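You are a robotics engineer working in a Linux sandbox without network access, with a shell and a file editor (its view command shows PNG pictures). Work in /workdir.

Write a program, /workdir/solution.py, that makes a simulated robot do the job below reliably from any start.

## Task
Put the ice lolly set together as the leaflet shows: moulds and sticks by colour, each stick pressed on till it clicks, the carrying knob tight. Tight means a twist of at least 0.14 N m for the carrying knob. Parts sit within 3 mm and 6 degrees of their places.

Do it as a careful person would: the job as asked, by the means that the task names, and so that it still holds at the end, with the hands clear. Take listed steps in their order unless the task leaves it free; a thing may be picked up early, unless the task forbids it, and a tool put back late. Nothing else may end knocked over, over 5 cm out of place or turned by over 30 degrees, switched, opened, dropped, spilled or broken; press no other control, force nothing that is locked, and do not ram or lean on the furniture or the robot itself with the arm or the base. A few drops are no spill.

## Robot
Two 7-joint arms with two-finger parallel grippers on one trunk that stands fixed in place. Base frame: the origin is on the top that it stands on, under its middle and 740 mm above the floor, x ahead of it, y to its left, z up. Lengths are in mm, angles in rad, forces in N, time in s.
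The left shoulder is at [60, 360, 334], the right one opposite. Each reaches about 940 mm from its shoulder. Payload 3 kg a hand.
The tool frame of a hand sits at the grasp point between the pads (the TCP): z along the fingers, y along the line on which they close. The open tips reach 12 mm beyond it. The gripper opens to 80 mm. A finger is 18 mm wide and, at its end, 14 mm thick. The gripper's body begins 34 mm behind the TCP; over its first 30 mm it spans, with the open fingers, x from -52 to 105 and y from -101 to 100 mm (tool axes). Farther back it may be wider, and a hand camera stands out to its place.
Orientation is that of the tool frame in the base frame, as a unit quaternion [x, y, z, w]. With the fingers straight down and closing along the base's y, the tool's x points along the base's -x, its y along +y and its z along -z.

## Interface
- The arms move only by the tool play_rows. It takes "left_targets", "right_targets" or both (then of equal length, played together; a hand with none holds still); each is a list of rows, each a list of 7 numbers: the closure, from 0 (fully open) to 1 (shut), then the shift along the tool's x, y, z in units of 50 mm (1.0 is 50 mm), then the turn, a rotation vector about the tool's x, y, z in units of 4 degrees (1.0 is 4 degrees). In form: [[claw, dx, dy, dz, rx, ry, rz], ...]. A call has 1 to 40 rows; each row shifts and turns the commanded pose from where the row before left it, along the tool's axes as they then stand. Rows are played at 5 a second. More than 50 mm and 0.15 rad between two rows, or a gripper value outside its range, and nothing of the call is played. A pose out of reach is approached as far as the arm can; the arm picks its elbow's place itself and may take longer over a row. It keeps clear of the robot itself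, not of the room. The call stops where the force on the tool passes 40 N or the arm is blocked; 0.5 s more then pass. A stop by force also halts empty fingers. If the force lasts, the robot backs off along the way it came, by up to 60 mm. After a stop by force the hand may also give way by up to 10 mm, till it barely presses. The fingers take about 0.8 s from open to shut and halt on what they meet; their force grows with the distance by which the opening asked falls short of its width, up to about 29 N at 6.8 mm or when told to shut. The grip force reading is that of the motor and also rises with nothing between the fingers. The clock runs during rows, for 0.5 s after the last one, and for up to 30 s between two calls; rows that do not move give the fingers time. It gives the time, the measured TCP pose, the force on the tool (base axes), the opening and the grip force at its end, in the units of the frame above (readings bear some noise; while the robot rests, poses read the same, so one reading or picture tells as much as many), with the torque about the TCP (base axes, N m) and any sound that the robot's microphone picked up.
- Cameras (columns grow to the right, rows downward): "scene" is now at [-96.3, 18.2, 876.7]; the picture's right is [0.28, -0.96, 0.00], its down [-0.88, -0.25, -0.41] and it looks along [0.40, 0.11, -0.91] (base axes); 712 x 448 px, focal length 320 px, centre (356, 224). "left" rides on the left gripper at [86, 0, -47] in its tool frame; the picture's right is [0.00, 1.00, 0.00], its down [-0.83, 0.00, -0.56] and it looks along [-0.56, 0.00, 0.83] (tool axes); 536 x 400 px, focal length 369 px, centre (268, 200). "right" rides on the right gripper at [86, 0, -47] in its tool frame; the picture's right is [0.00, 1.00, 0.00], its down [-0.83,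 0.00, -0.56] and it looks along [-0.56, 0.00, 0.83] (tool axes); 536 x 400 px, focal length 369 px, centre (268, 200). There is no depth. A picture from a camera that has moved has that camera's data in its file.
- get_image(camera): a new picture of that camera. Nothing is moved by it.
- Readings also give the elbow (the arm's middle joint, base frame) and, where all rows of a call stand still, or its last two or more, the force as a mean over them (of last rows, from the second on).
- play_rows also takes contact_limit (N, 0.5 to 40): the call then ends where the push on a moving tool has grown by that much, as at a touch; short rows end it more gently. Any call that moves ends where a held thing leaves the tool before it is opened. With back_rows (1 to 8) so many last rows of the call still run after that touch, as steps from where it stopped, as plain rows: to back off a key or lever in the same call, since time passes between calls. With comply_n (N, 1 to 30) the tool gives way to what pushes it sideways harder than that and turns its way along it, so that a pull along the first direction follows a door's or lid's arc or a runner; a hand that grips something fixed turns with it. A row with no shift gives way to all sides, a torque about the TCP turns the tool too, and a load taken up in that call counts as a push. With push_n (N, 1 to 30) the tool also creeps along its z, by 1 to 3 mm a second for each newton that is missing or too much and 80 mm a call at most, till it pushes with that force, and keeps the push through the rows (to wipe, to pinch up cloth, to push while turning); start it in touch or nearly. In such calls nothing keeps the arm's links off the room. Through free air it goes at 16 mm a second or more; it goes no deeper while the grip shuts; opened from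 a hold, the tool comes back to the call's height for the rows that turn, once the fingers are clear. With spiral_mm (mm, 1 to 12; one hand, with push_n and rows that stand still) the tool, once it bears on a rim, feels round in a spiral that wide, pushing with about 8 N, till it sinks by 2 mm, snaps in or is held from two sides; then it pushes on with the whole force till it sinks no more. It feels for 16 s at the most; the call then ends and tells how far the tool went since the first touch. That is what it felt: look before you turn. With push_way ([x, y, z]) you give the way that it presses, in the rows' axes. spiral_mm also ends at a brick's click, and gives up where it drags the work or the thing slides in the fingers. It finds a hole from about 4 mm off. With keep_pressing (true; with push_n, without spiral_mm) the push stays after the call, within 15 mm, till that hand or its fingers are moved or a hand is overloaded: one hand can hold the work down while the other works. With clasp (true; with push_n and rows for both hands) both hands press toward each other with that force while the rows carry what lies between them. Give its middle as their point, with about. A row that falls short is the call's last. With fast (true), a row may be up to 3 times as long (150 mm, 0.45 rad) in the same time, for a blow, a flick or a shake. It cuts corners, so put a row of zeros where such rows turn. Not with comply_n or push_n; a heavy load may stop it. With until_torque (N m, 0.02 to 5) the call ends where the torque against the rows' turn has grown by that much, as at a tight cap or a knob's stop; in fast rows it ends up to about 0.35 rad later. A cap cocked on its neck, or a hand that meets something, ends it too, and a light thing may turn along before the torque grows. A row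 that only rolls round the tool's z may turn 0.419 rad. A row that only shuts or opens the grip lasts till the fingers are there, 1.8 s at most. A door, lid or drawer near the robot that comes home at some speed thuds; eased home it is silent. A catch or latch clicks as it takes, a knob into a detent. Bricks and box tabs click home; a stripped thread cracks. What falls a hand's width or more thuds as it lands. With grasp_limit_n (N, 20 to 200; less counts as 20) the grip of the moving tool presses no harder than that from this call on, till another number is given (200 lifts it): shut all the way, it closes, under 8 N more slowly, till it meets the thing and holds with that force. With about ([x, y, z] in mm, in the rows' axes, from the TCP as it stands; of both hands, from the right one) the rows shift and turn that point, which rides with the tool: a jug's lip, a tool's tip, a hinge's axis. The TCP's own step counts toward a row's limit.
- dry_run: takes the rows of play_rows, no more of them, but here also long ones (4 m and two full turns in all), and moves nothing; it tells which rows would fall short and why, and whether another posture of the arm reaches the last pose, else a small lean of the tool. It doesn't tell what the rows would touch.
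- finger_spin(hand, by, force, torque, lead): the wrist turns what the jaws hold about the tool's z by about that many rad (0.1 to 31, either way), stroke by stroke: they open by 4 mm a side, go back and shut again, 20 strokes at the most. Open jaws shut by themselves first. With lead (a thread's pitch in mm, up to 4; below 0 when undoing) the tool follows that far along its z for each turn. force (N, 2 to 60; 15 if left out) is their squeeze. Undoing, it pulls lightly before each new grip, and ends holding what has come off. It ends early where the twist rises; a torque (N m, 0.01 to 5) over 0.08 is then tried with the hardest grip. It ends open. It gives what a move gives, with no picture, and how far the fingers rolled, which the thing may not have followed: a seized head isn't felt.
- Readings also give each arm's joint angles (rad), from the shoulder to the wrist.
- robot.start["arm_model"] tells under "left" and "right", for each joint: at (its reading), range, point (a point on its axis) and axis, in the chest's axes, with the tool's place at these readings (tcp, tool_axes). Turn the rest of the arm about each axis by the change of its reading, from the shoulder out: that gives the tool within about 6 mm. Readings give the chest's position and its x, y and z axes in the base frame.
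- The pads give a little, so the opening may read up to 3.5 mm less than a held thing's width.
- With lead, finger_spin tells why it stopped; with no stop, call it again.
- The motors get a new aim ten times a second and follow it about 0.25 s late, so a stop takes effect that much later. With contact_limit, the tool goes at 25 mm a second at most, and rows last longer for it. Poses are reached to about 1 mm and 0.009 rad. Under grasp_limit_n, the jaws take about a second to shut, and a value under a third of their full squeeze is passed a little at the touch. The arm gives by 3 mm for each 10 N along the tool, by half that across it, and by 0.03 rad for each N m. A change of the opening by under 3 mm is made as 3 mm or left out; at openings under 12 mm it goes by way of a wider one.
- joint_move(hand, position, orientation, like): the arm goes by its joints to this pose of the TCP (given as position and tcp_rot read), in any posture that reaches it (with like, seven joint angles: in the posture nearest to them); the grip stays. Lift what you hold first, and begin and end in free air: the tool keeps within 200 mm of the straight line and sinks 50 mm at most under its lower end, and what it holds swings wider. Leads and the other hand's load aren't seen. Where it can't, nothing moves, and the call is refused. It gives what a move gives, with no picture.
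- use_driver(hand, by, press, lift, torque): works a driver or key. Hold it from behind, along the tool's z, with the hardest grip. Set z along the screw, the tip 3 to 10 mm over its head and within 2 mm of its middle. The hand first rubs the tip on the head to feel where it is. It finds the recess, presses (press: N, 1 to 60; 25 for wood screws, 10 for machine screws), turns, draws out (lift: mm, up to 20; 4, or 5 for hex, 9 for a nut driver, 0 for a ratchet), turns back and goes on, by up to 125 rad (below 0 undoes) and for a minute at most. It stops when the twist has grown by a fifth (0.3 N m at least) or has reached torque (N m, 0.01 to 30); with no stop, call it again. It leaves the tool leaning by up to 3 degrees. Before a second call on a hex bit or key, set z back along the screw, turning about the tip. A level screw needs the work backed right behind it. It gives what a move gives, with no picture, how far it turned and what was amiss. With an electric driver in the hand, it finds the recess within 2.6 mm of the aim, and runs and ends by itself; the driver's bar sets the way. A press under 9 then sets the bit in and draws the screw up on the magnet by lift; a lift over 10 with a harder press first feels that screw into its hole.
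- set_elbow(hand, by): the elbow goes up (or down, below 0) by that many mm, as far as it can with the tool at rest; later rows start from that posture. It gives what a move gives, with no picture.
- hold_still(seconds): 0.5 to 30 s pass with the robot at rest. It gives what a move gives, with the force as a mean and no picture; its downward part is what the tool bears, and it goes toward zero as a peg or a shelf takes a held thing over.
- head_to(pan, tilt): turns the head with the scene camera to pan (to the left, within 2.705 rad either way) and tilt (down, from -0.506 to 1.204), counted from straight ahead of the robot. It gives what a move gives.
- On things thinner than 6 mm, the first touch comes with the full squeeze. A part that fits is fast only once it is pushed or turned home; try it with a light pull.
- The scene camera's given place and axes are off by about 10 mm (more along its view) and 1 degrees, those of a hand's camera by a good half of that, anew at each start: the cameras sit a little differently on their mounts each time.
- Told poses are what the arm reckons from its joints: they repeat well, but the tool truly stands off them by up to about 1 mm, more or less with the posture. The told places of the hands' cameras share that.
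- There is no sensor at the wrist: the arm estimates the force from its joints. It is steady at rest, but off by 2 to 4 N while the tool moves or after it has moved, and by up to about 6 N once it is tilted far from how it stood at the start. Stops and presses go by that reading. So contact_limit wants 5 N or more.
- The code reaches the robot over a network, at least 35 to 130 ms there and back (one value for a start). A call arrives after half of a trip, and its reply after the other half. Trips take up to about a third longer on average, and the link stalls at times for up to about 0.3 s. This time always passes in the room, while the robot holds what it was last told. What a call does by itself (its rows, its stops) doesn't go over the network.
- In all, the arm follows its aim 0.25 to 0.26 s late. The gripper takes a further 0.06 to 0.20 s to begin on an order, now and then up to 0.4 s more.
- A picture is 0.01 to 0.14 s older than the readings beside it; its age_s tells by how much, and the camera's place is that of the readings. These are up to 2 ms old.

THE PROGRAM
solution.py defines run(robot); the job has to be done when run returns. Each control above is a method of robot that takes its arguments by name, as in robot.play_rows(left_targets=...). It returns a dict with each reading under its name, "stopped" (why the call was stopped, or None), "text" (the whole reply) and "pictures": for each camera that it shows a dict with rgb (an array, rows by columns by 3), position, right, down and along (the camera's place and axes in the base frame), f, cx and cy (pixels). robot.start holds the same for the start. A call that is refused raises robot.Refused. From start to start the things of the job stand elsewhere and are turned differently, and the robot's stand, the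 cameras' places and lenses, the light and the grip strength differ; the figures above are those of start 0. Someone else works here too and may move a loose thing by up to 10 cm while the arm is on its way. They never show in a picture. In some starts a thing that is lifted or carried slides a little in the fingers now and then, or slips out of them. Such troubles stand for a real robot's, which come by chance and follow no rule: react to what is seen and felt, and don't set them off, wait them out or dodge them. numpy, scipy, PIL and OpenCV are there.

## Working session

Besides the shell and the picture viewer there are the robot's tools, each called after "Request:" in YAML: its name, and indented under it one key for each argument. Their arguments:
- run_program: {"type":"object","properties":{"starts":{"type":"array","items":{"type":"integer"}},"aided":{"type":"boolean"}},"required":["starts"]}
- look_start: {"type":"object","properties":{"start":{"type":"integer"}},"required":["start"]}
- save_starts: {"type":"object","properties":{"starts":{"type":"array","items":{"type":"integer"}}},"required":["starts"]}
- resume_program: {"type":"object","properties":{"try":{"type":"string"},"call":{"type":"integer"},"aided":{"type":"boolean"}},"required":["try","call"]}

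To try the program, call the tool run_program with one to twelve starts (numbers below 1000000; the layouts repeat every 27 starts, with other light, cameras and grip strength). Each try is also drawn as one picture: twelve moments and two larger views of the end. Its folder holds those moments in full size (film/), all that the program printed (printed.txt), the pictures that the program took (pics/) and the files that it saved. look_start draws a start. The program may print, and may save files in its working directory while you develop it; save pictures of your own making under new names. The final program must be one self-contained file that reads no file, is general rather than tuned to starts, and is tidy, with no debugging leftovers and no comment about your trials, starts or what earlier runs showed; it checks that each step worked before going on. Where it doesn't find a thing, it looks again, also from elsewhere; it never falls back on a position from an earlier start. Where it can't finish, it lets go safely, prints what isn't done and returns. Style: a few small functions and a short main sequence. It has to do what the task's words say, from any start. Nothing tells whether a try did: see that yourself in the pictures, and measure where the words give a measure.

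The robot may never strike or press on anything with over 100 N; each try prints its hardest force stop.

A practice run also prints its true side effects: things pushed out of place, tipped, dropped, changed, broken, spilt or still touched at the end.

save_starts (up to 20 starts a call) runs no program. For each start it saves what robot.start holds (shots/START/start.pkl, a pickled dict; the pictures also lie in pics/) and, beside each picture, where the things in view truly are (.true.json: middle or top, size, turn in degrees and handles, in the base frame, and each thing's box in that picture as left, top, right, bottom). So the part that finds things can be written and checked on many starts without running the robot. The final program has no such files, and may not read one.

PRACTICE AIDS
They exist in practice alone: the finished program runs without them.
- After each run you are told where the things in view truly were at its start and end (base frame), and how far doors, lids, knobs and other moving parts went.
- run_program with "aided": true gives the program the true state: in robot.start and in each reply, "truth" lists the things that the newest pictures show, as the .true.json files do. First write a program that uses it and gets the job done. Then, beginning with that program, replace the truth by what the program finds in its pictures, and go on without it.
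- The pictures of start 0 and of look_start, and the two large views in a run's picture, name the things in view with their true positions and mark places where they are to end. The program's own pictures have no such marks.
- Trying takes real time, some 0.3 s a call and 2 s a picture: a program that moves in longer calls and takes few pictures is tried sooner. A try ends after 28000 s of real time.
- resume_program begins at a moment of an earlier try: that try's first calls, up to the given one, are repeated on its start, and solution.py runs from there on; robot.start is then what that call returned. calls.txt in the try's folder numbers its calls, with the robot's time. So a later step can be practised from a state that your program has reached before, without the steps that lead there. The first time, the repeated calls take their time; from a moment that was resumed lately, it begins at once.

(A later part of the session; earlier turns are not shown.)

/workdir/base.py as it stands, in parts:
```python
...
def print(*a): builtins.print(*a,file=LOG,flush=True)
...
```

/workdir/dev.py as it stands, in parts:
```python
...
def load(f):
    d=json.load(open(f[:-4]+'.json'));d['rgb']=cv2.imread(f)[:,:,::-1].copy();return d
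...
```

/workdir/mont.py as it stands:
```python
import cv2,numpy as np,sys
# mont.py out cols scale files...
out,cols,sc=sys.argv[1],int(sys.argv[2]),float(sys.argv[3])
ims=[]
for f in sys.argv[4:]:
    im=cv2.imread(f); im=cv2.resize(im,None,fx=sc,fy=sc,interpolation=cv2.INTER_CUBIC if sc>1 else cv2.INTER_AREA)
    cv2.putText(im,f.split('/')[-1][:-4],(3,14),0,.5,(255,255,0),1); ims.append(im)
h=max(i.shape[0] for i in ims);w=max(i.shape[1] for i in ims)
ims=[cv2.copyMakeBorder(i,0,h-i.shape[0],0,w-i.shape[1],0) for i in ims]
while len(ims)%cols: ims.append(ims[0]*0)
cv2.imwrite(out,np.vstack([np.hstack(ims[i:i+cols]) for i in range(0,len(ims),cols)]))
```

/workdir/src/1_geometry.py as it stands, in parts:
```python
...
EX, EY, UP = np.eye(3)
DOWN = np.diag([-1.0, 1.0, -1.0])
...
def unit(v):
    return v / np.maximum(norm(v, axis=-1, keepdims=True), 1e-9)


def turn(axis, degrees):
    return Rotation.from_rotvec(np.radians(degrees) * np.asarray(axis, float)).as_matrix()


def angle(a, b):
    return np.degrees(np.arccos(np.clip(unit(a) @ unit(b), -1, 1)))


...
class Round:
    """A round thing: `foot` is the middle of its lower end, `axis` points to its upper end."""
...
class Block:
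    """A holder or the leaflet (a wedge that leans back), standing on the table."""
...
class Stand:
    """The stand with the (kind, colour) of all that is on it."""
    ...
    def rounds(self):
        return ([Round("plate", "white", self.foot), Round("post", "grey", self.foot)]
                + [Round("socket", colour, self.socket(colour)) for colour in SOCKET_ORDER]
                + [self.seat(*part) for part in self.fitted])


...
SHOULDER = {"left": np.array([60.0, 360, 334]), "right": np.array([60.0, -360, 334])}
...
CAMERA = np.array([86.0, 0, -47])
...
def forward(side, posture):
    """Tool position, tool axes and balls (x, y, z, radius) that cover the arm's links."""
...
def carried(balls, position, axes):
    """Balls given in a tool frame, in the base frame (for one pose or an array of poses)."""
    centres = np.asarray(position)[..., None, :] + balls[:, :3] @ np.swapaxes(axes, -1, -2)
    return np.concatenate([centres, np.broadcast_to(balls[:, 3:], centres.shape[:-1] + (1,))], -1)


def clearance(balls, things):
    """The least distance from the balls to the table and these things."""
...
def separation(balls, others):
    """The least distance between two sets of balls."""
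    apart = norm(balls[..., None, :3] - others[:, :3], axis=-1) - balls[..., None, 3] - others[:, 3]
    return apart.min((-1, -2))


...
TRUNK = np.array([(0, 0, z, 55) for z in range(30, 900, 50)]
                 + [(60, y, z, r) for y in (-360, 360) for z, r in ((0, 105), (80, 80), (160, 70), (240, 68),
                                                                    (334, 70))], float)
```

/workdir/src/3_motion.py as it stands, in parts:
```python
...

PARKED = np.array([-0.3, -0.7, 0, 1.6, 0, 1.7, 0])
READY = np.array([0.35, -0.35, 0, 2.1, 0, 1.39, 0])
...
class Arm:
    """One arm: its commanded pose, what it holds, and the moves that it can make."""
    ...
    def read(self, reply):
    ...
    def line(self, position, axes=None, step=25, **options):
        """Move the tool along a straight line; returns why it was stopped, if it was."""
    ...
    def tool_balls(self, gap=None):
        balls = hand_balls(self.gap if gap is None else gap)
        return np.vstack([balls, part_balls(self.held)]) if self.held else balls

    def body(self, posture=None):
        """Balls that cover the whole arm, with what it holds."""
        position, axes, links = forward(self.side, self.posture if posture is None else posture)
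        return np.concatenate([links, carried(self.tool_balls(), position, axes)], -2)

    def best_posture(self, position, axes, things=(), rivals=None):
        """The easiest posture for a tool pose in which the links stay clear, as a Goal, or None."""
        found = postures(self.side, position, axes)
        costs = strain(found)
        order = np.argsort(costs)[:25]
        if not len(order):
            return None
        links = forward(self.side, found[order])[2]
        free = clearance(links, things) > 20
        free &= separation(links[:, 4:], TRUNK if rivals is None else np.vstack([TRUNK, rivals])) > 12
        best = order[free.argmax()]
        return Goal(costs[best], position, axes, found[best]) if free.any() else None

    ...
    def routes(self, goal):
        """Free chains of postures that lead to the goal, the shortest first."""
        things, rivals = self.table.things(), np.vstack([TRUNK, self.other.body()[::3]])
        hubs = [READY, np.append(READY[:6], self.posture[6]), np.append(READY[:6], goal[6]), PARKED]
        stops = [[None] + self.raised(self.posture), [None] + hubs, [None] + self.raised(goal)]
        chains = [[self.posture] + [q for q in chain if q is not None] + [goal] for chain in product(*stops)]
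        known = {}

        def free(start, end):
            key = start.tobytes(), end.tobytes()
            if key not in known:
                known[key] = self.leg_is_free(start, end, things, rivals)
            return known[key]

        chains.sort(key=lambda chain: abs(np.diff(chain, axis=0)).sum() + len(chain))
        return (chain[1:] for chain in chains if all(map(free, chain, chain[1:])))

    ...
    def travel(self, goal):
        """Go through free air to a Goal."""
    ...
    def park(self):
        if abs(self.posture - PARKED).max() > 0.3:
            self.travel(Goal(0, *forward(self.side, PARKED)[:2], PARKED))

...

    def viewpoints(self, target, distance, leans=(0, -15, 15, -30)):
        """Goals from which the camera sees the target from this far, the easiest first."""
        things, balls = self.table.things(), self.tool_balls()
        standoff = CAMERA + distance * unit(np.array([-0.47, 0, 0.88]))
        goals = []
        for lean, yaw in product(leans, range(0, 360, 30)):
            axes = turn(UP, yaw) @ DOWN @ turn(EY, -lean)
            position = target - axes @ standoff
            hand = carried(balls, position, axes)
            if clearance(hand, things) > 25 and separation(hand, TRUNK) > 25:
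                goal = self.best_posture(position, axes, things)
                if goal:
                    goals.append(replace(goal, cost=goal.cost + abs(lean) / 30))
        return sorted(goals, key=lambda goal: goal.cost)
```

View /workdir/v/a.png

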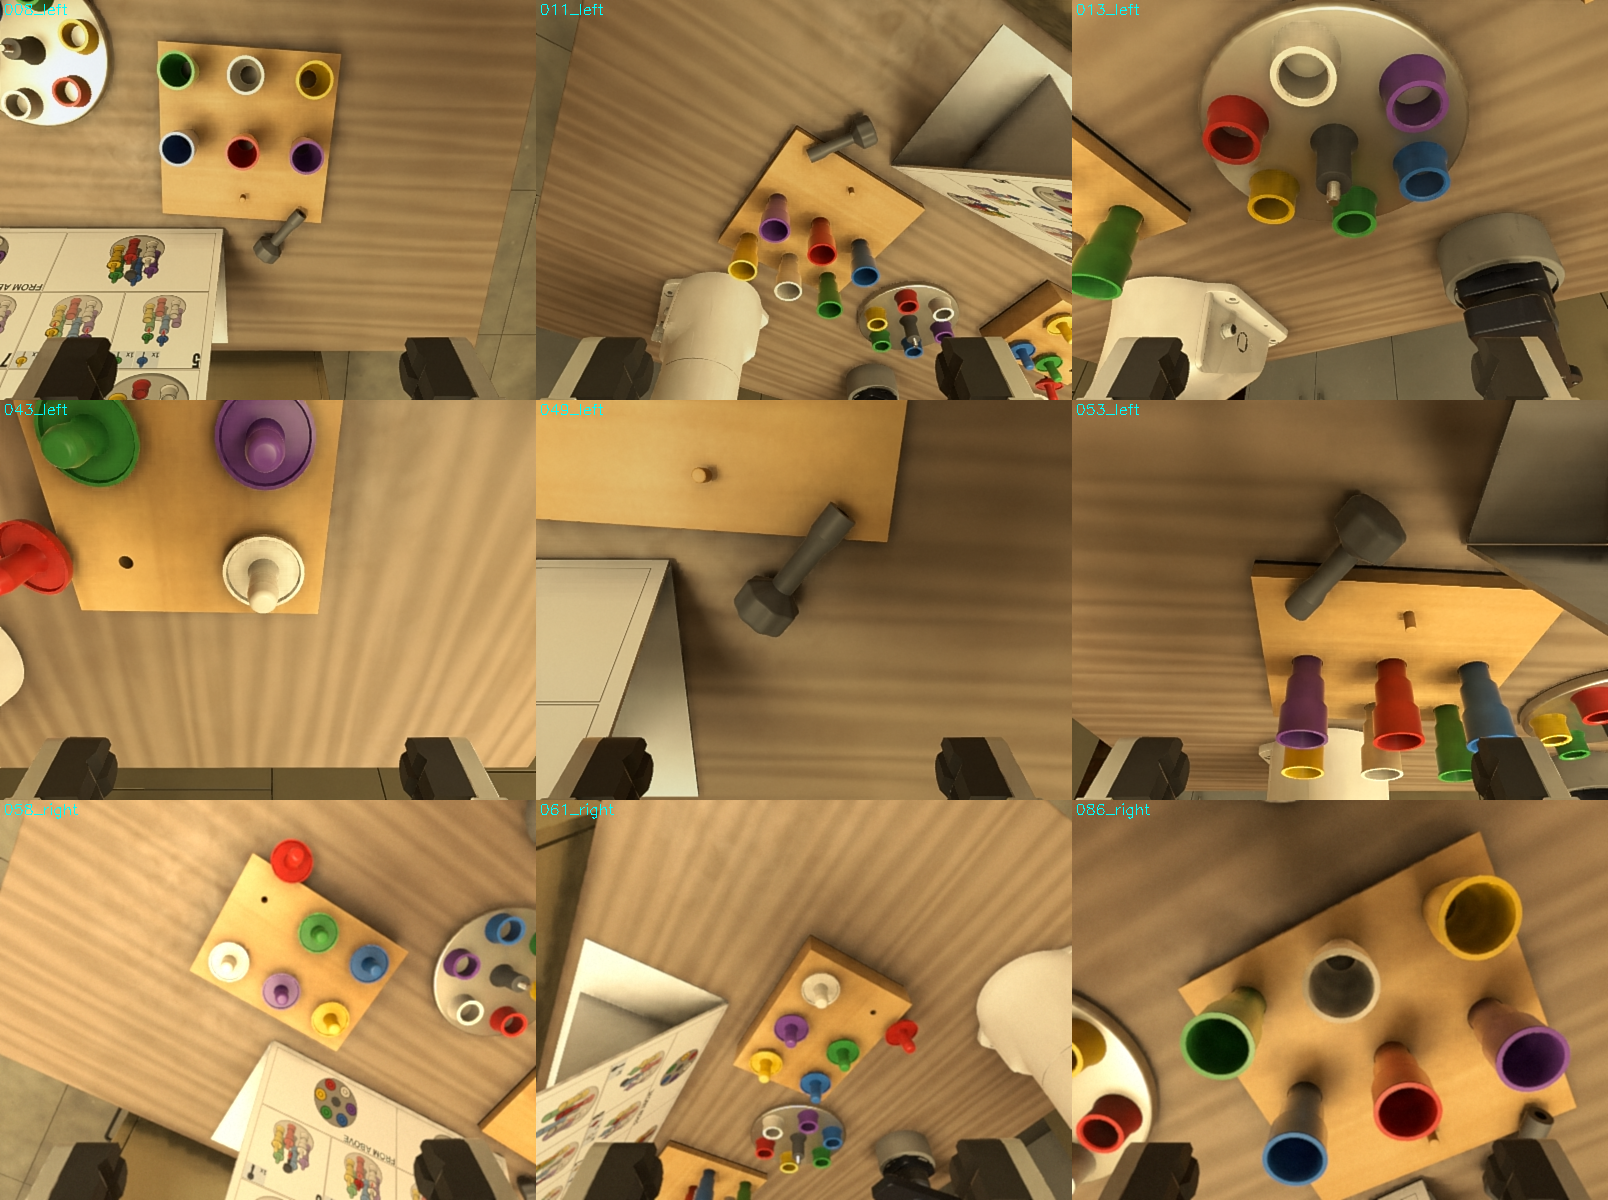

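```bash
cd /workdir
ls shots/5 shots/5/pics; python mont.py v/a.png 4 0.55 $(for i in 1 2 5 7 9 11 14 18 22 26 29 33 35 36 38 39; do echo shots/$i/pics/000_scene.png; done)
```

```text
shots/5:
pics
start.pkl

shots/5/pics:
000_left.json
000_left.png
000_left.true.json
000_right.json
000_right.png
000_right.true.json
000_scene.json
000_scene.png
000_scene.true.json
```

View /workdir/v/a.png

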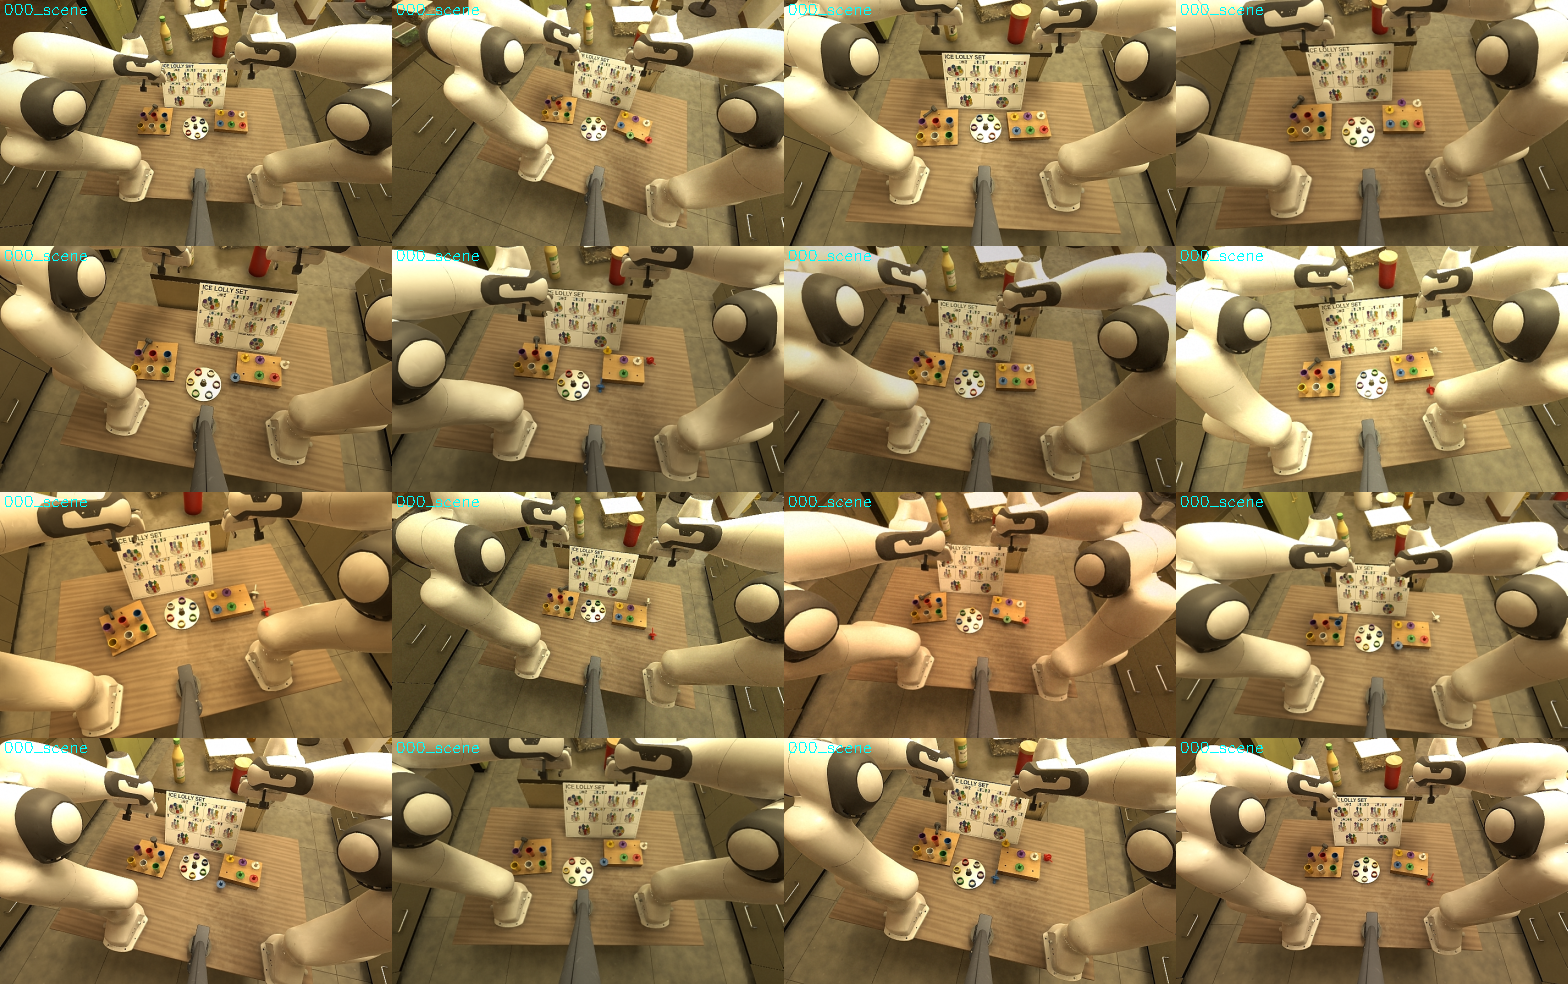

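```bash
cd /workdir; cat > /tmp/a.py <<'E'
import pickle,numpy as np,json
np.set_printoptions(linewidth=200,precision=2,suppress=True)
exec(open('src/1_geometry.py').read())
S=set()
for i in range(40):
    s=pickle.load(open(f'shots/{i}/start.pkl','rb'))
    e=[np.abs(forward(k,np.array(s[k+'_joint angles']))[0]-s[k+'_position']).max() for k in('left','right')]
    S.add(round(max(e)))
print(S, s.keys())
print(json.load(open('shots/11/pics/000_scene.true.json')))
for q in ([-0.3,-0.7,0,1.6,0,1.7,0],[0.3,-0.7,0,1.6,0,1.7,0],[0.3,-0.6,0,1.3,0,1.9,0],[0.35,-0.35,0,2.1,0,1.39,0]):
    p,R,l=forward('left',np.array(q));print(p,R[:,2],l[:,:3].min(0),l[:,:3].max(0))
E
python /tmp/a.py | cut -c1-2500
```

```text
{0, 1} dict_keys(['stopped', 'text', 't', 'left_position', 'left_tcp_rot', 'left_force', 'left_wrist_torque', 'left_finger_gap', 'left_grip_force', 'left_joint angles', 'left_elbow', 'right_position', 'right_tcp_rot', 'right_force', 'right_wrist_torque', 'right_finger_gap', 'right_grip_force', 'right_joint angles', 'right_elbow', 'chest position', 'chest axes', 'head pan, tilt', 'pictures', 'arm_model'])
{'time_s': 0.0, 'things': [{'name': 'ice lolly stand', 'centre': [281.0, 127.0, 32.0], 'size': [174.0, 174.0, 64.0], 'yaw': 90.0, 'tilt': 0, 'foot_top_z': [0.0, 64.0], 'box': [299, 225, 361, 283]}, {'name': 'red lolly mould', 'centre': [410.0, 340.0, 42.0], 'size': [38.0, 36.0, 75.0], 'yaw': -90.0, 'tilt': 0, 'foot_top_z': [4.0, 79.0], 'box': [254, 189, 270, 209]}, {'name': 'yellow lolly mould', 'centre': [330.0, 410.0, 42.0], 'size': [38.0, 36.0, 75.0], 'yaw': -90.0, 'tilt': 0, 'foot_top_z': [4.0, 79.0], 'box': [221, 210, 240, 231]}, {'name': 'green lolly mould', 'centre': [330.0, 270.0, 42.0], 'size': [38.0, 36.0, 75.0], 'yaw': -90.0, 'tilt': 0, 'foot_top_z': [4.0, 79.0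], 'box': [272, 215, 287, 235]}, {'name': 'blue lolly mould', 'centre': [410.0, 270.0, 42.0], 'size': [38.0, 36.0, 75.0], 'yaw': -90.0, 'tilt': 0, 'foot_top_z': [4.0, 79.0], 'box': [278, 191, 293, 211]}, {'name': 'purple lolly mould', 'centre': [410.0, 410.0, 42.0], 'size': [38.0, 36.0, 75.0], 'yaw': -90.0, 'tilt': 0, 'foot_top_z': [4.0, 79.0], 'box': [229, 186, 247, 207]}, {'name': 'white lolly mould', 'centre': [330.0, 340.0, 42.0], 'size': [38.0, 36.0, 75.0], 'yaw': -90.0, 'tilt': 0, 'foot_top_z': [4.0, 79.0], 'box': [246, 213, 264, 233]}, {'name': 'red lolly stick', 'centre': [455.0, -271.0, 23.0], 'size': [45.0, 45.0, 76.0], 'yaw': 5.0, 'tilt': 118, 'foot_top_z': [-18.0, 65.0], 'box': [462, 201, 480, 216]}, {'name': 'yellow lolly stick', 'centre': [475.0, -32.0, 44.0], 'size': [45.0, 45.0, 76.0], 'yaw': -53.0, 'tilt': 12, 'foot_top_z': [0.0, 88.0], 'box': [384, 182, 399, 197]}, {'name': 'green lolly stick', 'centre': [350.0, -120.0, 46.0], 'size': [45.0, 45.0, 76.0], 'yaw': -90.0, 'tilt': 0, 'foot_top_z': [8.0, 84.0], 'box': [413, 224, 430, 239]}, {'name': 'blue lolly stick', 'centre': [288.0, -11.0, 24.0], 'size': [45.0, 45.0, 76.0], 'yaw': -175.0, 'tilt': 119, 'foot_top_z': [-16.0, 63.0], 'box': [371, 239, 387, 267]}, {'name': 'purple lolly stick', 'centre': [430.0, -120.0, 46.0], 'size': [45.0, 45.0, 76.0], 'yaw': -90.0, 'tilt': 0, 'foot_top_z': [8.0, 84.0], 'box': [414, 200, 430, 214]}, {'name': 'white lolly stick', 'centre': [430.0, -190.0, 46.0], 'size': [45.0, 45.0, 76.0], 'yaw': -90.0, 'tilt': 0, 'foot_top_z': [8.0, 84.0], 'box': [438, 202, 454, 216]}, {'name': 'carrying knob', 'centre': [511.0, 370.0, 24.0], 'size': [38.0, 38.0, 82.0], 'yaw': 58.0, 'tilt': 100, 'foot_top_z': [-5.0, 52.0], 'box': [257, 163, 269, 187]}, {'name': 'bread crumbs canister', 'centre':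 [850.0, -50.0,
[338.15 446.04 800.15] [ 0.49  0.15 -0.86] [-88.98 270.72 334.  ] [ 248.52  454.32 1007.52]
[338.15 273.96 800.15] [ 0.49 -0.15 -0.86] [-88.98 297.9  334.  ] [ 248.52  449.28 1007.52]
[304.62 284.33 856.22] [ 0.49 -0.15 -0.86] [-60.18 297.9  334.  ] [ 214.99  440.37 1063.59]
[482.74 205.69 465.  ] [ 0. -0. -1.] [-10.86 205.79 334.  ] [482.47 421.06 721.99]
```

```bash
cd /workdir; python - <<'E'
s=open('src/3_motion.py').read()
s=s.replace("PARKED = np.array([-0.3, -0.7,","PARKED = np.array([0.3, -0.7,")
old=s[s.index("    def viewpoints("):]
new='''    def viewpoints(self, target, distance, leans=(0, 15, 30, -15), yaws=range(0, 360, 30)):
        """Goals from which the camera sees the target from this far, the easiest first."""
        things, balls, rivals = self.table.things(), self.tool_balls(), self.rivals()
        standoff = CAMERA + distance * unit(np.array([-0.47, 0, 0.88]))
        goals = []
        for lean, yaw in product(leans, yaws):
            axes = turn(UP, yaw) @ DOWN @ turn(EY, lean)
            position = target - axes @ standoff
            hand = carried(balls, position, axes)
            if clearance(hand, things) > 25 and separation(hand, rivals) > 40:
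                goal = self.best_posture(position, axes, things, rivals)
                if goal:
                    goals.append(replace(goal, cost=goal.cost + abs(lean - 10) / 40))
        return sorted(goals, key=lambda goal: goal.cost)
'''
s=s.replace(old,new)
s=s.replace('''    def best_posture(self, position, axes, things=(), rivals=None):''','''    def rivals(self):
        """Balls that cover the rest of the robot."""
        return np.vstack([TRUNK, forward(self.other.side, self.other.posture)[2], self.other.body()[14::4]])

    def best_posture(self, position, axes, things, rivals):''')
s=s.replace("separation(links[:, 4:], TRUNK if rivals is None else np.vstack([TRUNK, rivals])) > 12","separation(links[:, 4:], rivals) > 20")
s=s.replace("self.table.things(), np.vstack([TRUNK, self.other.body()[::3]])","self.table.things(), self.rivals()")
open('src/3_motion.py','w').write(s)
E
cat > collect_main.py <<'E'

import pickle,time
LOG=open('log.txt','w')
def log(*a): print(*a,file=LOG,flush=True)
class Table:
    def __init__(s,T):
        st=T['ice lolly stand'];s.stand=Stand(np.array(st['centre'])*[1,1,0.],st['yaw'])
        s.blocks=[Block('leaflet',np.array([s.stand.foot[0]+180,s.stand.foot[1],0]))]
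        if 'bread crumbs canister' in T: s.blocks=[Block('leaflet',np.array(T['bread crumbs canister']['centre'])*[1,1,0.]+[-235,160,0])]
        if 'ice lolly set leaflet' in T: s.blocks=[Block('leaflet',np.array(T['ice lolly set leaflet']['centre'])*[1,1,0.])]
        s.parts=[Round('knob','grey',np.array(t['centre'])*[1,1,0.]+[0,0,16]) for n,t in T.items() if 'mould' in n or 'stick' in n or 'knob' in n]
    def things(s): return s.blocks+s.stand.rounds()+s.parts
def truth(r): return {t['name']:t for t in (r['truth']['things'] if isinstance(r['truth'],dict) else r['truth'])}
def run(robot):
    T=truth(robot.start);table=Table(T)
    L,R=Arm(robot,'left',table),Arm(robot,'right',table);L.other,R.other=R,L
    data=[]
    jm=robot.joint_move
    def jm2(**k):
        try: return jm(**k)
        except robot.Refused as e:
            A=L if k['hand']=='left' else R
            path=np.linspace(A.posture,k['like'],20)
            log('REFUSED',A.side,np.round(k['position']),np.round(k['like'],2),'sep',separation(A.body(path)[:,4:],A.rivals()).round()[::3],str(e)[:90]);raise
    robot.joint_move=jm2
    def pic(cam,tag):
        r=robot.get_image(camera=cam);T.update(truth(r));p=dict(r['pictures'][cam]);p.update(cam=cam,tag=tag,truth=truth(r))
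        if cam!='scene': A=L if cam=='left' else R;p.update(tcp=A.measured[0],rot=A.measured[1],gap=A.gap,q=A.posture)
        data.append(p)
    for A in (L,R): A.line(np.array([*A.position[:2],470.]),step=40)
    R.park()
    def go(A,g):
        t=time.time()
        try: A.travel(g);log(A.side,g.position.round(),round(g.cost,2),g.posture.round(2),round(separation(A.body()[4:],A.rivals())),round(time.time()-t,1));return True
        except Setback as e: log(e)
    for A,sg in ((L,1),(R,-1)):
        for x,y,yaw,lean in ((350,330,0,30),(340,260,-90,5),(330,40,-40,30)):
            G=A.viewpoints(np.array([x,sg*y+25,0.]),480,(lean,),(sg*yaw,))
            if G and go(A,G[0]): pic(A.side,'survey')
            else: log('no survey',x,y)
        L.table=R.table=table=Table(T);S=table.stand.foot
        G=A.viewpoints(S+UP*35,210);used=[]
        for k in range(3):
            g=min(G,key=lambda g:g.cost+sum(np.exp(-(angle(g.axes[:,0],u.axes[:,0])/60)**2)*5 for u in used));used.append(g)
            if go(A,g): pic(A.side,'stand')
        todo=[n for n,t in T.items() if ('knob' in n or ('lolly' in n and 'leaflet' not in n and 'stand' not in n and (t['tilt']>0 or 'white' in n or 'yellow' in n)))]
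        for n in todo:
            c=np.array(T[n]['centre']);o=np.hypot(*(c-SHOULDER[A.side])[:2]);o2=np.hypot(*(c-SHOULDER[A.other.side])[:2])
            if abs(o-520)>abs(o2-520): continue
            G=A.viewpoints(c,180)
            if not G: log('no view',n);continue
            if go(A,G[0]): pic(A.side,n)
            if T[n]['tilt']==0 and 'knob' not in n: continue
            g=min(G,key=lambda g:g.cost+np.exp(-(angle(g.axes[:,0],G[0].axes[:,0])/60)**2)*5)
            if go(A,g): pic(A.side,n)
        A.park()
    pickle.dump(dict(pics=data,truth=T),open('data.pkl','wb'))
E
cat src/1_geometry.py vis.py src/3_motion.py collect_main.py > solution.py
cat > /tmp/a.py <<'E'
import numpy as np,pickle
np.set_printoptions(linewidth=200,precision=2,suppress=True)
exec(open('src/1_geometry.py').read());exec(open('src/3_motion.py').read())
class Rb: start=pickle.load(open('shots/0/start.pkl','rb'))
class Tb:
    def things(s): return [Block('leaflet',np.array([515,0,0.]))]
L,R=Arm(Rb,'left',Tb()),Arm(Rb,'right',Tb());L.other,R.other=R,L
for A,sg in((L,1),(R,-1)):
    A.other.posture=PARKED
    for x,y,yaw,lean in ((350,330,0,30),(340,260,-90,5),(330,40,-40,30)):
        G=A.viewpoints(np.array([x,sg*y+25,0.]),480,(lean,),(sg*yaw,))
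        for g in G: print(A.side,g.position,g.position+g.axes@CAMERA,round(g.cost,2),g.posture)
        if not G: print('none')
E
python /tmp/a.py
```

```text
left [416.84 355.   396.03] [365.86 355.   479.74] 0.5 [ 0.05 -0.28 -0.04  2.16 -0.    1.78  0.02]
left [340.   391.79 387.18] [340.   473.37 441.49] 0.21 [-0.03 -0.92 -0.02  2.69 -0.11  1.36 -1.59]
left [381.2   22.04 396.03] [342.15  54.8  479.74] 0.6 [ 0.94  0.06 -0.16  1.79  0.05  1.82  0.08]
right [ 416.84 -305.    396.03] [ 365.86 -305.    479.74] 0.51 [-0.03 -0.27  0.14  2.15  0.08  1.78  0.08]
right [ 340.   -341.79  387.18] [ 340.   -423.37  441.49] 0.19 [ 0.08 -0.91  0.04  2.69 -0.06  1.37 -1.46]
right [381.2   27.96 396.03] [342.15  -4.8  479.74] 0.57 [ 0.86  0.18 -0.01  1.64  0.08  1.85  0.15]
```

Request:
run_program:
  starts: [0,38,45,22,53,15]
  aided: true

```text
start 0: the program ran to its end; ended at 85 s after 49 calls; force stops 0; side effects: none; picture: runs/014_start0/film.png
truly, at the start (base frame, mm): ice lolly stand middle [193.0, 59.0, 32.0], turned 103.0 degrees; red lolly mould middle [299.0, 304.0, 42.0], turned -94.0 degrees; yellow lolly mould middle [223.0, 379.0, 42.0], turned -94.0 degrees; green lolly mould middle [214.0, 239.0, 42.0], turned -94.0 degrees; blue lolly mould middle [294.0, 234.0, 42.0], turned -94.0 degrees; purple lolly mould middle [303.0, 374.0, 42.0], turned -94.0 degrees; white lolly mould middle [219.0, 309.0, 42.0], turned -94.0 degrees; red lolly stick middle [212.0, -248.0, 43.0], turned -171.0 degrees; yellow lolly stick middle [341.0, -116.0, 46.0], turned -91.0 degrees; green lolly stick middle [260.0, -184.0, 46.0], turned -91.0 degrees; blue lolly stick middle [261.0, -114.0, 46.0], turned -91.0 degrees; purple lolly stick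 middle [340.0, -186.0, 46.0], turned -91.0 degrees; white lolly stick middle [338.0, -256.0, 46.0], turned -91.0 degrees; carrying knob middle [419.0, 350.0, 22.0], turned -138.0 degrees; bread crumbs canister middle [750.0, -100.0, 285.0], turned 19.0 degrees; rice vinegar bottle middle [750.0, 250.0, 320.0], turned -11.0 degrees
truly, at the end (base frame, mm): ice lolly stand middle [193.0, 59.0, 32.0], turned 103.0 degrees; red lolly mould middle [299.0, 304.0, 42.0], turned -94.0 degrees; yellow lolly mould middle [223.0, 379.0, 42.0], turned -94.0 degrees; green lolly mould middle [214.0, 239.0, 42.0], turned -94.0 degrees; blue lolly mould middle [294.0, 234.0, 42.0], turned -94.0 degrees; purple lolly mould middle [303.0, 374.0, 42.0], turned -94.0 degrees; white lolly mould middle [219.0, 309.0, 42.0], turned -94.0 degrees; red lolly stick middle [212.0, -248.0, 43.0], turned -171.0 degrees; yellow lolly stick middle [341.0, -116.0, 46.0], turned -91.0 degrees; green lolly stick middle [260.0, -184.0, 46.0], turned -91.0 degrees; blue lolly stick middle [261.0, -114.0, 46.0], turned -91.0 degrees; purple lolly stick middle [340.0, -186.0, 46.0], turned -91.0 degrees; white lolly stick middle [338.0, -256.0, 46.0], turned -91.0 degrees; carrying knob middle [419.0, 350.0, 22.0], turned -138.0 degrees

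start 38: the program ran to its end; ended at 98 s after 55 calls; force stops 0; side effects: none; picture: runs/014_start38/film.png
truly, at the start (base frame, mm): ice lolly stand middle [281.0, 127.0, 32.0], turned 90.0 degrees; red lolly mould middle [410.0, 340.0, 42.0], turned -90.0 degrees; yellow lolly mould middle [330.0, 410.0, 42.0], turned -90.0 degrees; green lolly mould middle [330.0, 270.0, 42.0], turned -90.0 degrees; blue lolly mould middle [410.0, 270.0, 42.0], turned -90.0 degrees; purple lolly mould middle [410.0, 410.0, 42.0], turned -90.0 degrees; white lolly mould middle [330.0, 340.0, 42.0], turned -90.0 degrees; red lolly stick middle [455.0, -271.0, 23.0], turned 5.0 degrees; yellow lolly stick middle [475.0, -32.0, 44.0], turned -53.0 degrees; green lolly stick middle [350.0, -120.0, 46.0], turned -90.0 degrees; blue lolly stick middle [288.0, -11.0, 24.0], turned -175.0 degrees; purple lolly stick middle [430.0, -120.0, 46.0], turned -90.0 degrees; white lolly stick middle [430.0, -190.0, 46.0], turned -90.0 degrees; carrying knob middle [511.0, 370.0, 24.0], turned 58.0 degrees; rice vinegar bottle middle [850.0, 300.0, 320.0], turned -11.0 degrees; mould holder middle [405.0, 340.0, 15.0], turned -90.0 degrees
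truly, at the end (base frame, mm): ice lolly stand middle [281.0, 127.0, 32.0], turned 90.0 degrees; red lolly mould middle [410.0, 340.0, 42.0], turned -90.0 degrees; yellow lolly mould middle [330.0, 410.0, 42.0], turned -90.0 degrees; green lolly mould middle [330.0, 270.0, 42.0], turned -90.0 degrees; blue lolly mould middle [410.0, 270.0, 42.0], turned -90.0 degrees; purple lolly mould middle [410.0, 410.0, 42.0], turned -90.0 degrees; white lolly mould middle [330.0, 340.0, 42.0], turned -90.0 degrees; red lolly stick middle [455.0, -271.0, 23.0], turned 5.0 degrees; yellow lolly stick middle [475.0, -32.0, 44.0], turned -53.0 degrees; green lolly stick middle [350.0, -120.0, 46.0], turned -90.0 degrees; blue lolly stick middle [288.0, -11.0, 24.0], turned -175.0 degrees; purple lolly stick middle [430.0, -120.0, 46.0], turned -90.0 degrees; white lolly stick middle [430.0, -190.0, 46.0], turned -90.0 degrees; carrying knob middle [511.0, 370.0, 24.0], turned 58.0 degrees

start 45: the program ran to its end; ended at 94 s after 52 calls; force stops 0; side effects: none; picture: runs/014_start45/film.png
truly, at the start (base frame, mm): ice lolly stand middle [278.0, -44.0, 32.0], turned -84.0 degrees; red lolly mould middle [349.0, 224.0, 42.0], turned -95.0 degrees; yellow lolly mould middle [276.0, 301.0, 42.0], turned -95.0 degrees; green lolly mould middle [263.0, 161.0, 42.0], turned -95.0 degrees; blue lolly mould middle [343.0, 154.0, 42.0], turned -95.0 degrees; purple lolly mould middle [355.0, 293.0, 42.0], turned -95.0 degrees; white lolly mould middle [269.0, 231.0, 42.0], turned -95.0 degrees; red lolly stick middle [202.0, -343.0, 18.0], turned 73.0 degrees; yellow lolly stick middle [380.0, -200.0, 46.0], turned -90.0 degrees; green lolly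 stick middle [300.0, -270.0, 46.0], turned -90.0 degrees; blue lolly stick middle [300.0, -200.0, 46.0], turned -90.0 degrees; purple lolly stick middle [380.0, -270.0, 46.0], turned -90.0 degrees; white lolly stick middle [422.0, -439.0, 24.0], turned -27.0 degrees; carrying knob middle [427.0, 259.0, 31.0], turned 130.0 degrees; rice vinegar bottle middle [800.0, 150.0, 320.0], turned -11.0 degrees; ice lolly set leaflet middle [565.0, -40.0, 133.0], turned -90.0 degrees
truly, at the end (base frame, mm): ice lolly stand middle [278.0, -44.0, 32.0], turned -84.0 degrees; red lolly mould middle [349.0, 224.0, 42.0], turned -95.0 degrees; yellow lolly mould middle [276.0, 301.0, 42.0], turned -95.0 degrees; green lolly mould middle [263.0, 161.0, 42.0], turned -95.0 degrees; blue lolly mould middle [343.0, 154.0, 42.0], turned -95.0 degrees; purple lolly mould middle [355.0, 293.0, 42.0], turned -95.0 degrees; white lolly mould middle [269.0, 231.0, 42.0], turned -95.0 degrees; red lolly stick middle [202.0, -343.0, 18.0], turned 73.0 degrees; yellow lolly stick middle [380.0, -200.0, 46.0], turned -90.0 degrees; green lolly stick middle [300.0, -270.0, 46.0], turned -90.0 degrees; blue lolly stick middle [300.0, -200.0, 46.0], turned -90.0 degrees; purple lolly stick middle [380.0, -270.0, 46.0], turned -90.0 degrees; white lolly stick middle [422.0, -439.0, 24.0], turned -27.0 degrees; carrying knob middle [427.0, 259.0, 31.0], turned 130.0 degrees

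start 22: the program ran to its end; ended at 86 s after 50 calls; force stops 0; side effects: none; picture: runs/014_start22/film.png
truly, at the start (base frame, mm): ice lolly stand middle [341.0, -38.0, 32.0], turned 168.0 degrees; red lolly mould middle [334.0, 227.0, 42.0], turned -75.0 degrees; yellow lolly mould middle [238.0, 273.0, 42.0], turned -75.0 degrees; green lolly mould middle [275.0, 138.0, 42.0], turned -75.0 degrees; blue lolly mould middle [353.0, 159.0, 42.0], turned -75.0 degrees; purple lolly mould middle [315.0, 294.0, 42.0], turned -75.0 degrees; white lolly mould middle [257.0, 205.0, 42.0], turned -75.0 degrees; red lolly stick middle [268.0, -438.0, 23.0], turned -158.0 degrees; yellow lolly stick middle [380.0, -200.0, 46.0], turned -90.0 degrees; green lolly stick middle [300.0, -270.0, 46.0], turned -90.0 degrees; blue lolly stick middle [300.0, -200.0, 46.0], turned -90.0 degrees; purple lolly stick middle [380.0, -270.0, 46.0], turned -90.0 degrees; white lolly stick middle [368.0, -418.0, 24.0], turned -130.0 degrees; carrying knob middle [410.0, 299.0, 25.0], turned 60.0 degrees; ice lolly set leaflet middle [568.0, -23.0, 133.0], turned -90.0 degrees; stick holder middle [340.0, -270.0, 22.0], turned -90.0 degrees
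truly, at the end (base frame, mm): ice lolly stand middle [341.0, -38.0, 32.0], turned 168.0 degrees; red lolly mould middle [334.0, 227.0, 42.0], turned -75.0 degrees; yellow lolly mould middle [238.0, 273.0, 42.0], turned -75.0 degrees; green lolly mould middle [275.0, 138.0, 42.0], turned -75.0 degrees; blue lolly mould middle [353.0, 159.0, 42.0], turned -75.0 degrees; purple lolly mould middle [315.0, 294.0, 42.0], turned -75.0 degrees; white lolly mould middle [257.0, 205.0, 42.0], turned -75.0 degrees; red lolly stick middle [268.0, -438.0, 23.0], turned -158.0 degrees; yellow lolly stick middle [380.0, -200.0, 46.0], turned -90.0 degrees; green lolly stick middle [300.0, -270.0, 46.0], turned -90.0 degrees; blue lolly stick middle [300.0, -200.0, 46.0], turned -90.0 degrees; purple lolly stick middle [380.0, -270.0, 46.0], turned -90.0 degrees; white lolly stick middle [368.0, -418.0, 24.0], turned -130.0 degrees; carrying knob middle [410.0, 299.0, 25.0], turned 60.0 degrees

start 53: the program ran to its end; ended at 86 s after 58 calls; force stops 0; side effects: none; picture: runs/014_start53/film.png
truly, at the start (base frame, mm): ice lolly stand middle [388.0, 68.0, 32.0], turned -82.0 degrees; red lolly mould middle [410.0, 290.0, 42.0], turned -90.0 degrees; yellow lolly mould middle [330.0, 360.0, 42.0], turned -90.0 degrees; green lolly mould middle [330.0, 220.0, 42.0], turned -90.0 degrees; blue lolly mould middle [410.0, 220.0, 42.0], turned -90.0 degrees; purple lolly mould middle [410.0, 360.0, 42.0], turned -90.0 degrees; white lolly mould middle [330.0, 290.0, 42.0], turned -90.0 degrees; red lolly stick middle [290.0, -319.0, 23.0], turned -146.0 degrees; yellow lolly stick middle [430.0, -100.0, 46.0], turned -90.0 degrees; green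 lolly stick middle [350.0, -170.0, 46.0], turned -90.0 degrees; blue lolly stick middle [350.0, -100.0, 46.0], turned -90.0 degrees; purple lolly stick middle [430.0, -170.0, 46.0], turned -90.0 degrees; white lolly stick middle [506.0, -289.0, 18.0], turned 98.0 degrees; carrying knob middle [520.0, 308.0, 24.0], turned -49.0 degrees; rice vinegar bottle middle [850.0, 250.0, 320.0], turned -11.0 degrees; stick holder middle [390.0, -170.0, 22.0], turned -90.0 degrees
truly, at the end (base frame, mm): ice lolly stand middle [388.0, 68.0, 32.0], turned -82.0 degrees; red lolly mould middle [410.0, 290.0, 42.0], turned -90.0 degrees; yellow lolly mould middle [330.0, 360.0, 42.0], turned -90.0 degrees; green lolly mould middle [330.0, 220.0, 42.0], turned -90.0 degrees; blue lolly mould middle [410.0, 220.0, 42.0], turned -90.0 degrees; purple lolly mould middle [410.0, 360.0, 42.0], turned -90.0 degrees; white lolly mould middle [330.0, 290.0, 42.0], turned -90.0 degrees; red lolly stick middle [290.0, -319.0, 23.0], turned -146.0 degrees; yellow lolly stick middle [430.0, -100.0, 46.0], turned -90.0 degrees; green lolly stick middle [350.0, -170.0, 46.0], turned -90.0 degrees; blue lolly stick middle [350.0, -100.0, 46.0], turned -90.0 degrees; purple lolly stick middle [430.0, -170.0, 46.0], turned -90.0 degrees; white lolly stick middle [506.0, -289.0, 18.0], turned 98.0 degrees; carrying knob middle [520.0, 308.0, 24.0], turned -49.0 degrees

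start 15: the program ran to its end; ended at 98 s after 56 calls; force stops 0; side effects: none; picture: runs/014_start15/film.png
truly, at the start (base frame, mm): ice lolly stand middle [193.0, 19.0, 32.0], turned -10.0 degrees; red lolly mould middle [282.0, 281.0, 42.0], turned -80.0 degrees; yellow lolly mould middle [192.0, 336.0, 42.0], turned -80.0 degrees; green lolly mould middle [215.0, 198.0, 42.0], turned -80.0 degrees; blue lolly mould middle [294.0, 212.0, 42.0], turned -80.0 degrees; purple lolly mould middle [271.0, 350.0, 42.0], turned -80.0 degrees; white lolly mould middle [204.0, 267.0, 42.0], turned -80.0 degrees; red lolly stick middle [262.0, -339.0, 46.0], turned 156.0 degrees; yellow lolly stick middle [336.0, -96.0, 24.0], turned -161.0 degrees; green lolly stick middle [204.0, -256.0, 45.0], turned 108.0 degrees; blue lolly stick middle [250.0, -159.0, 46.0], turned -91.0 degrees; purple lolly stick middle [328.0, -231.0, 46.0], turned -91.0 degrees; white lolly stick middle [327.0, -301.0, 46.0], turned -91.0 degrees; carrying knob middle [351.0, 292.0, 57.0], turned -80.0 degrees; bread crumbs canister middle [750.0, -150.0, 285.0], turned 19.0 degrees; rice vinegar bottle middle [750.0, 200.0, 320.0], turned -11.0 degrees
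truly, at the end (base frame, mm): ice lolly stand middle [193.0, 19.0, 32.0], turned -10.0 degrees; red lolly mould middle [282.0, 281.0, 42.0], turned -80.0 degrees; yellow lolly mould middle [192.0, 336.0, 42.0], turned -80.0 degrees; green lolly mould middle [215.0, 198.0, 42.0], turned -80.0 degrees; blue lolly mould middle [294.0, 212.0, 42.0], turned -80.0 degrees; purple lolly mould middle [271.0, 350.0, 42.0], turned -80.0 degrees; white lolly mould middle [204.0, 267.0, 42.0], turned -80.0 degrees; red lolly stick middle [262.0, -339.0, 46.0], turned 156.0 degrees; yellow lolly stick middle [336.0, -96.0, 24.0], turned -161.0 degrees; green lolly stick middle [204.0, -256.0, 45.0], turned 108.0 degrees; blue lolly stick middle [250.0, -159.0, 46.0], turned -91.0 degrees; purple lolly stick middle [328.0, -231.0, 46.0], turned -91.0 degrees; white lolly stick middle [327.0, -301.0, 46.0], turned -91.0 degrees; carrying knob middle [351.0, 292.0, 57.0], turned -80.0 degrees
```

```bash
cd /workdir; grep -h -E "REFUSED|no way|no view|no survey" runs/014_*/log.txt | cut -c1-200 | head -20; for d in runs/014_*; do ls -la --time-style=full-iso $d/data.pkl | cut -c24-70; done; python - <<'E'
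import pickle,cv2,numpy as np
rows=[]
for s in (38,45,53,15):
    d=pickle.load(open(f'/workdir/runs/014_start{s}/data.pkl','rb'))
    ims=[p['rgb'][:,:,::-1] for p in d['pics'] if p['tag']=='survey']
    rows.append(np.hstack([cv2.resize(i,None,fx=.6,fy=.6,interpolation=cv2.INTER_AREA) for i in ims]))
cv2.imwrite('/workdir/v/a.png',np.vstack(rows))
E
```

```text
REFUSED left [ 264. -334.  131.] [ 1.12  0.85  0.31  1.33 -0.54  1.12 -1.01] sep [73. 64. 56. 49. 41. 34. 26.] it found no way there; nothing moved
REFUSED left [ 264. -334.  131.] [ 1.12  0.85  0.31  1.33 -0.54  1.12 -1.01] sep [73. 64. 56. 49. 41. 34. 26.] it found no way there; nothing moved
REFUSED left [ 264. -334.  131.] [ 1.12  0.85  0.31  1.33 -0.54  1.12 -1.01] sep [75. 68. 60. 50. 42. 34. 26.] it found no way there; nothing moved
REFUSED left [ 264. -334.  131.] [ 1.12  0.85  0.31  1.33 -0.54  1.12 -1.01] sep [75. 68. 60. 50. 42. 34. 26.] it found no way there; nothing moved
REFUSED left [ 264. -334.  221.] [ 1.11  0.74  0.34  1.29 -0.5   1.27 -1.06] sep [75. 68. 62. 54. 46. 38. 30.] it found no way there; nothing moved
REFUSED left [ 264. -334.  131.] [ 1.12  0.85  0.31  1.33 -0.54  1.12 -1.01] sep [52. 47. 43. 40. 33. 29. 25.] it found no way there; nothing moved
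the left arm found no way
t 12926145 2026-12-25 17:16:44.239957762 +0000 
t 14864959 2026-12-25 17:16:34.090231847 +0000 
t 13571842 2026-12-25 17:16:41.776905753 +0000 
t 14864865 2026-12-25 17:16:26.797994251 +0000 
t 13572317 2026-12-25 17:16:25.770420633 +0000 
t 12925673 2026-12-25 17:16:20.955371850 +0000 
```

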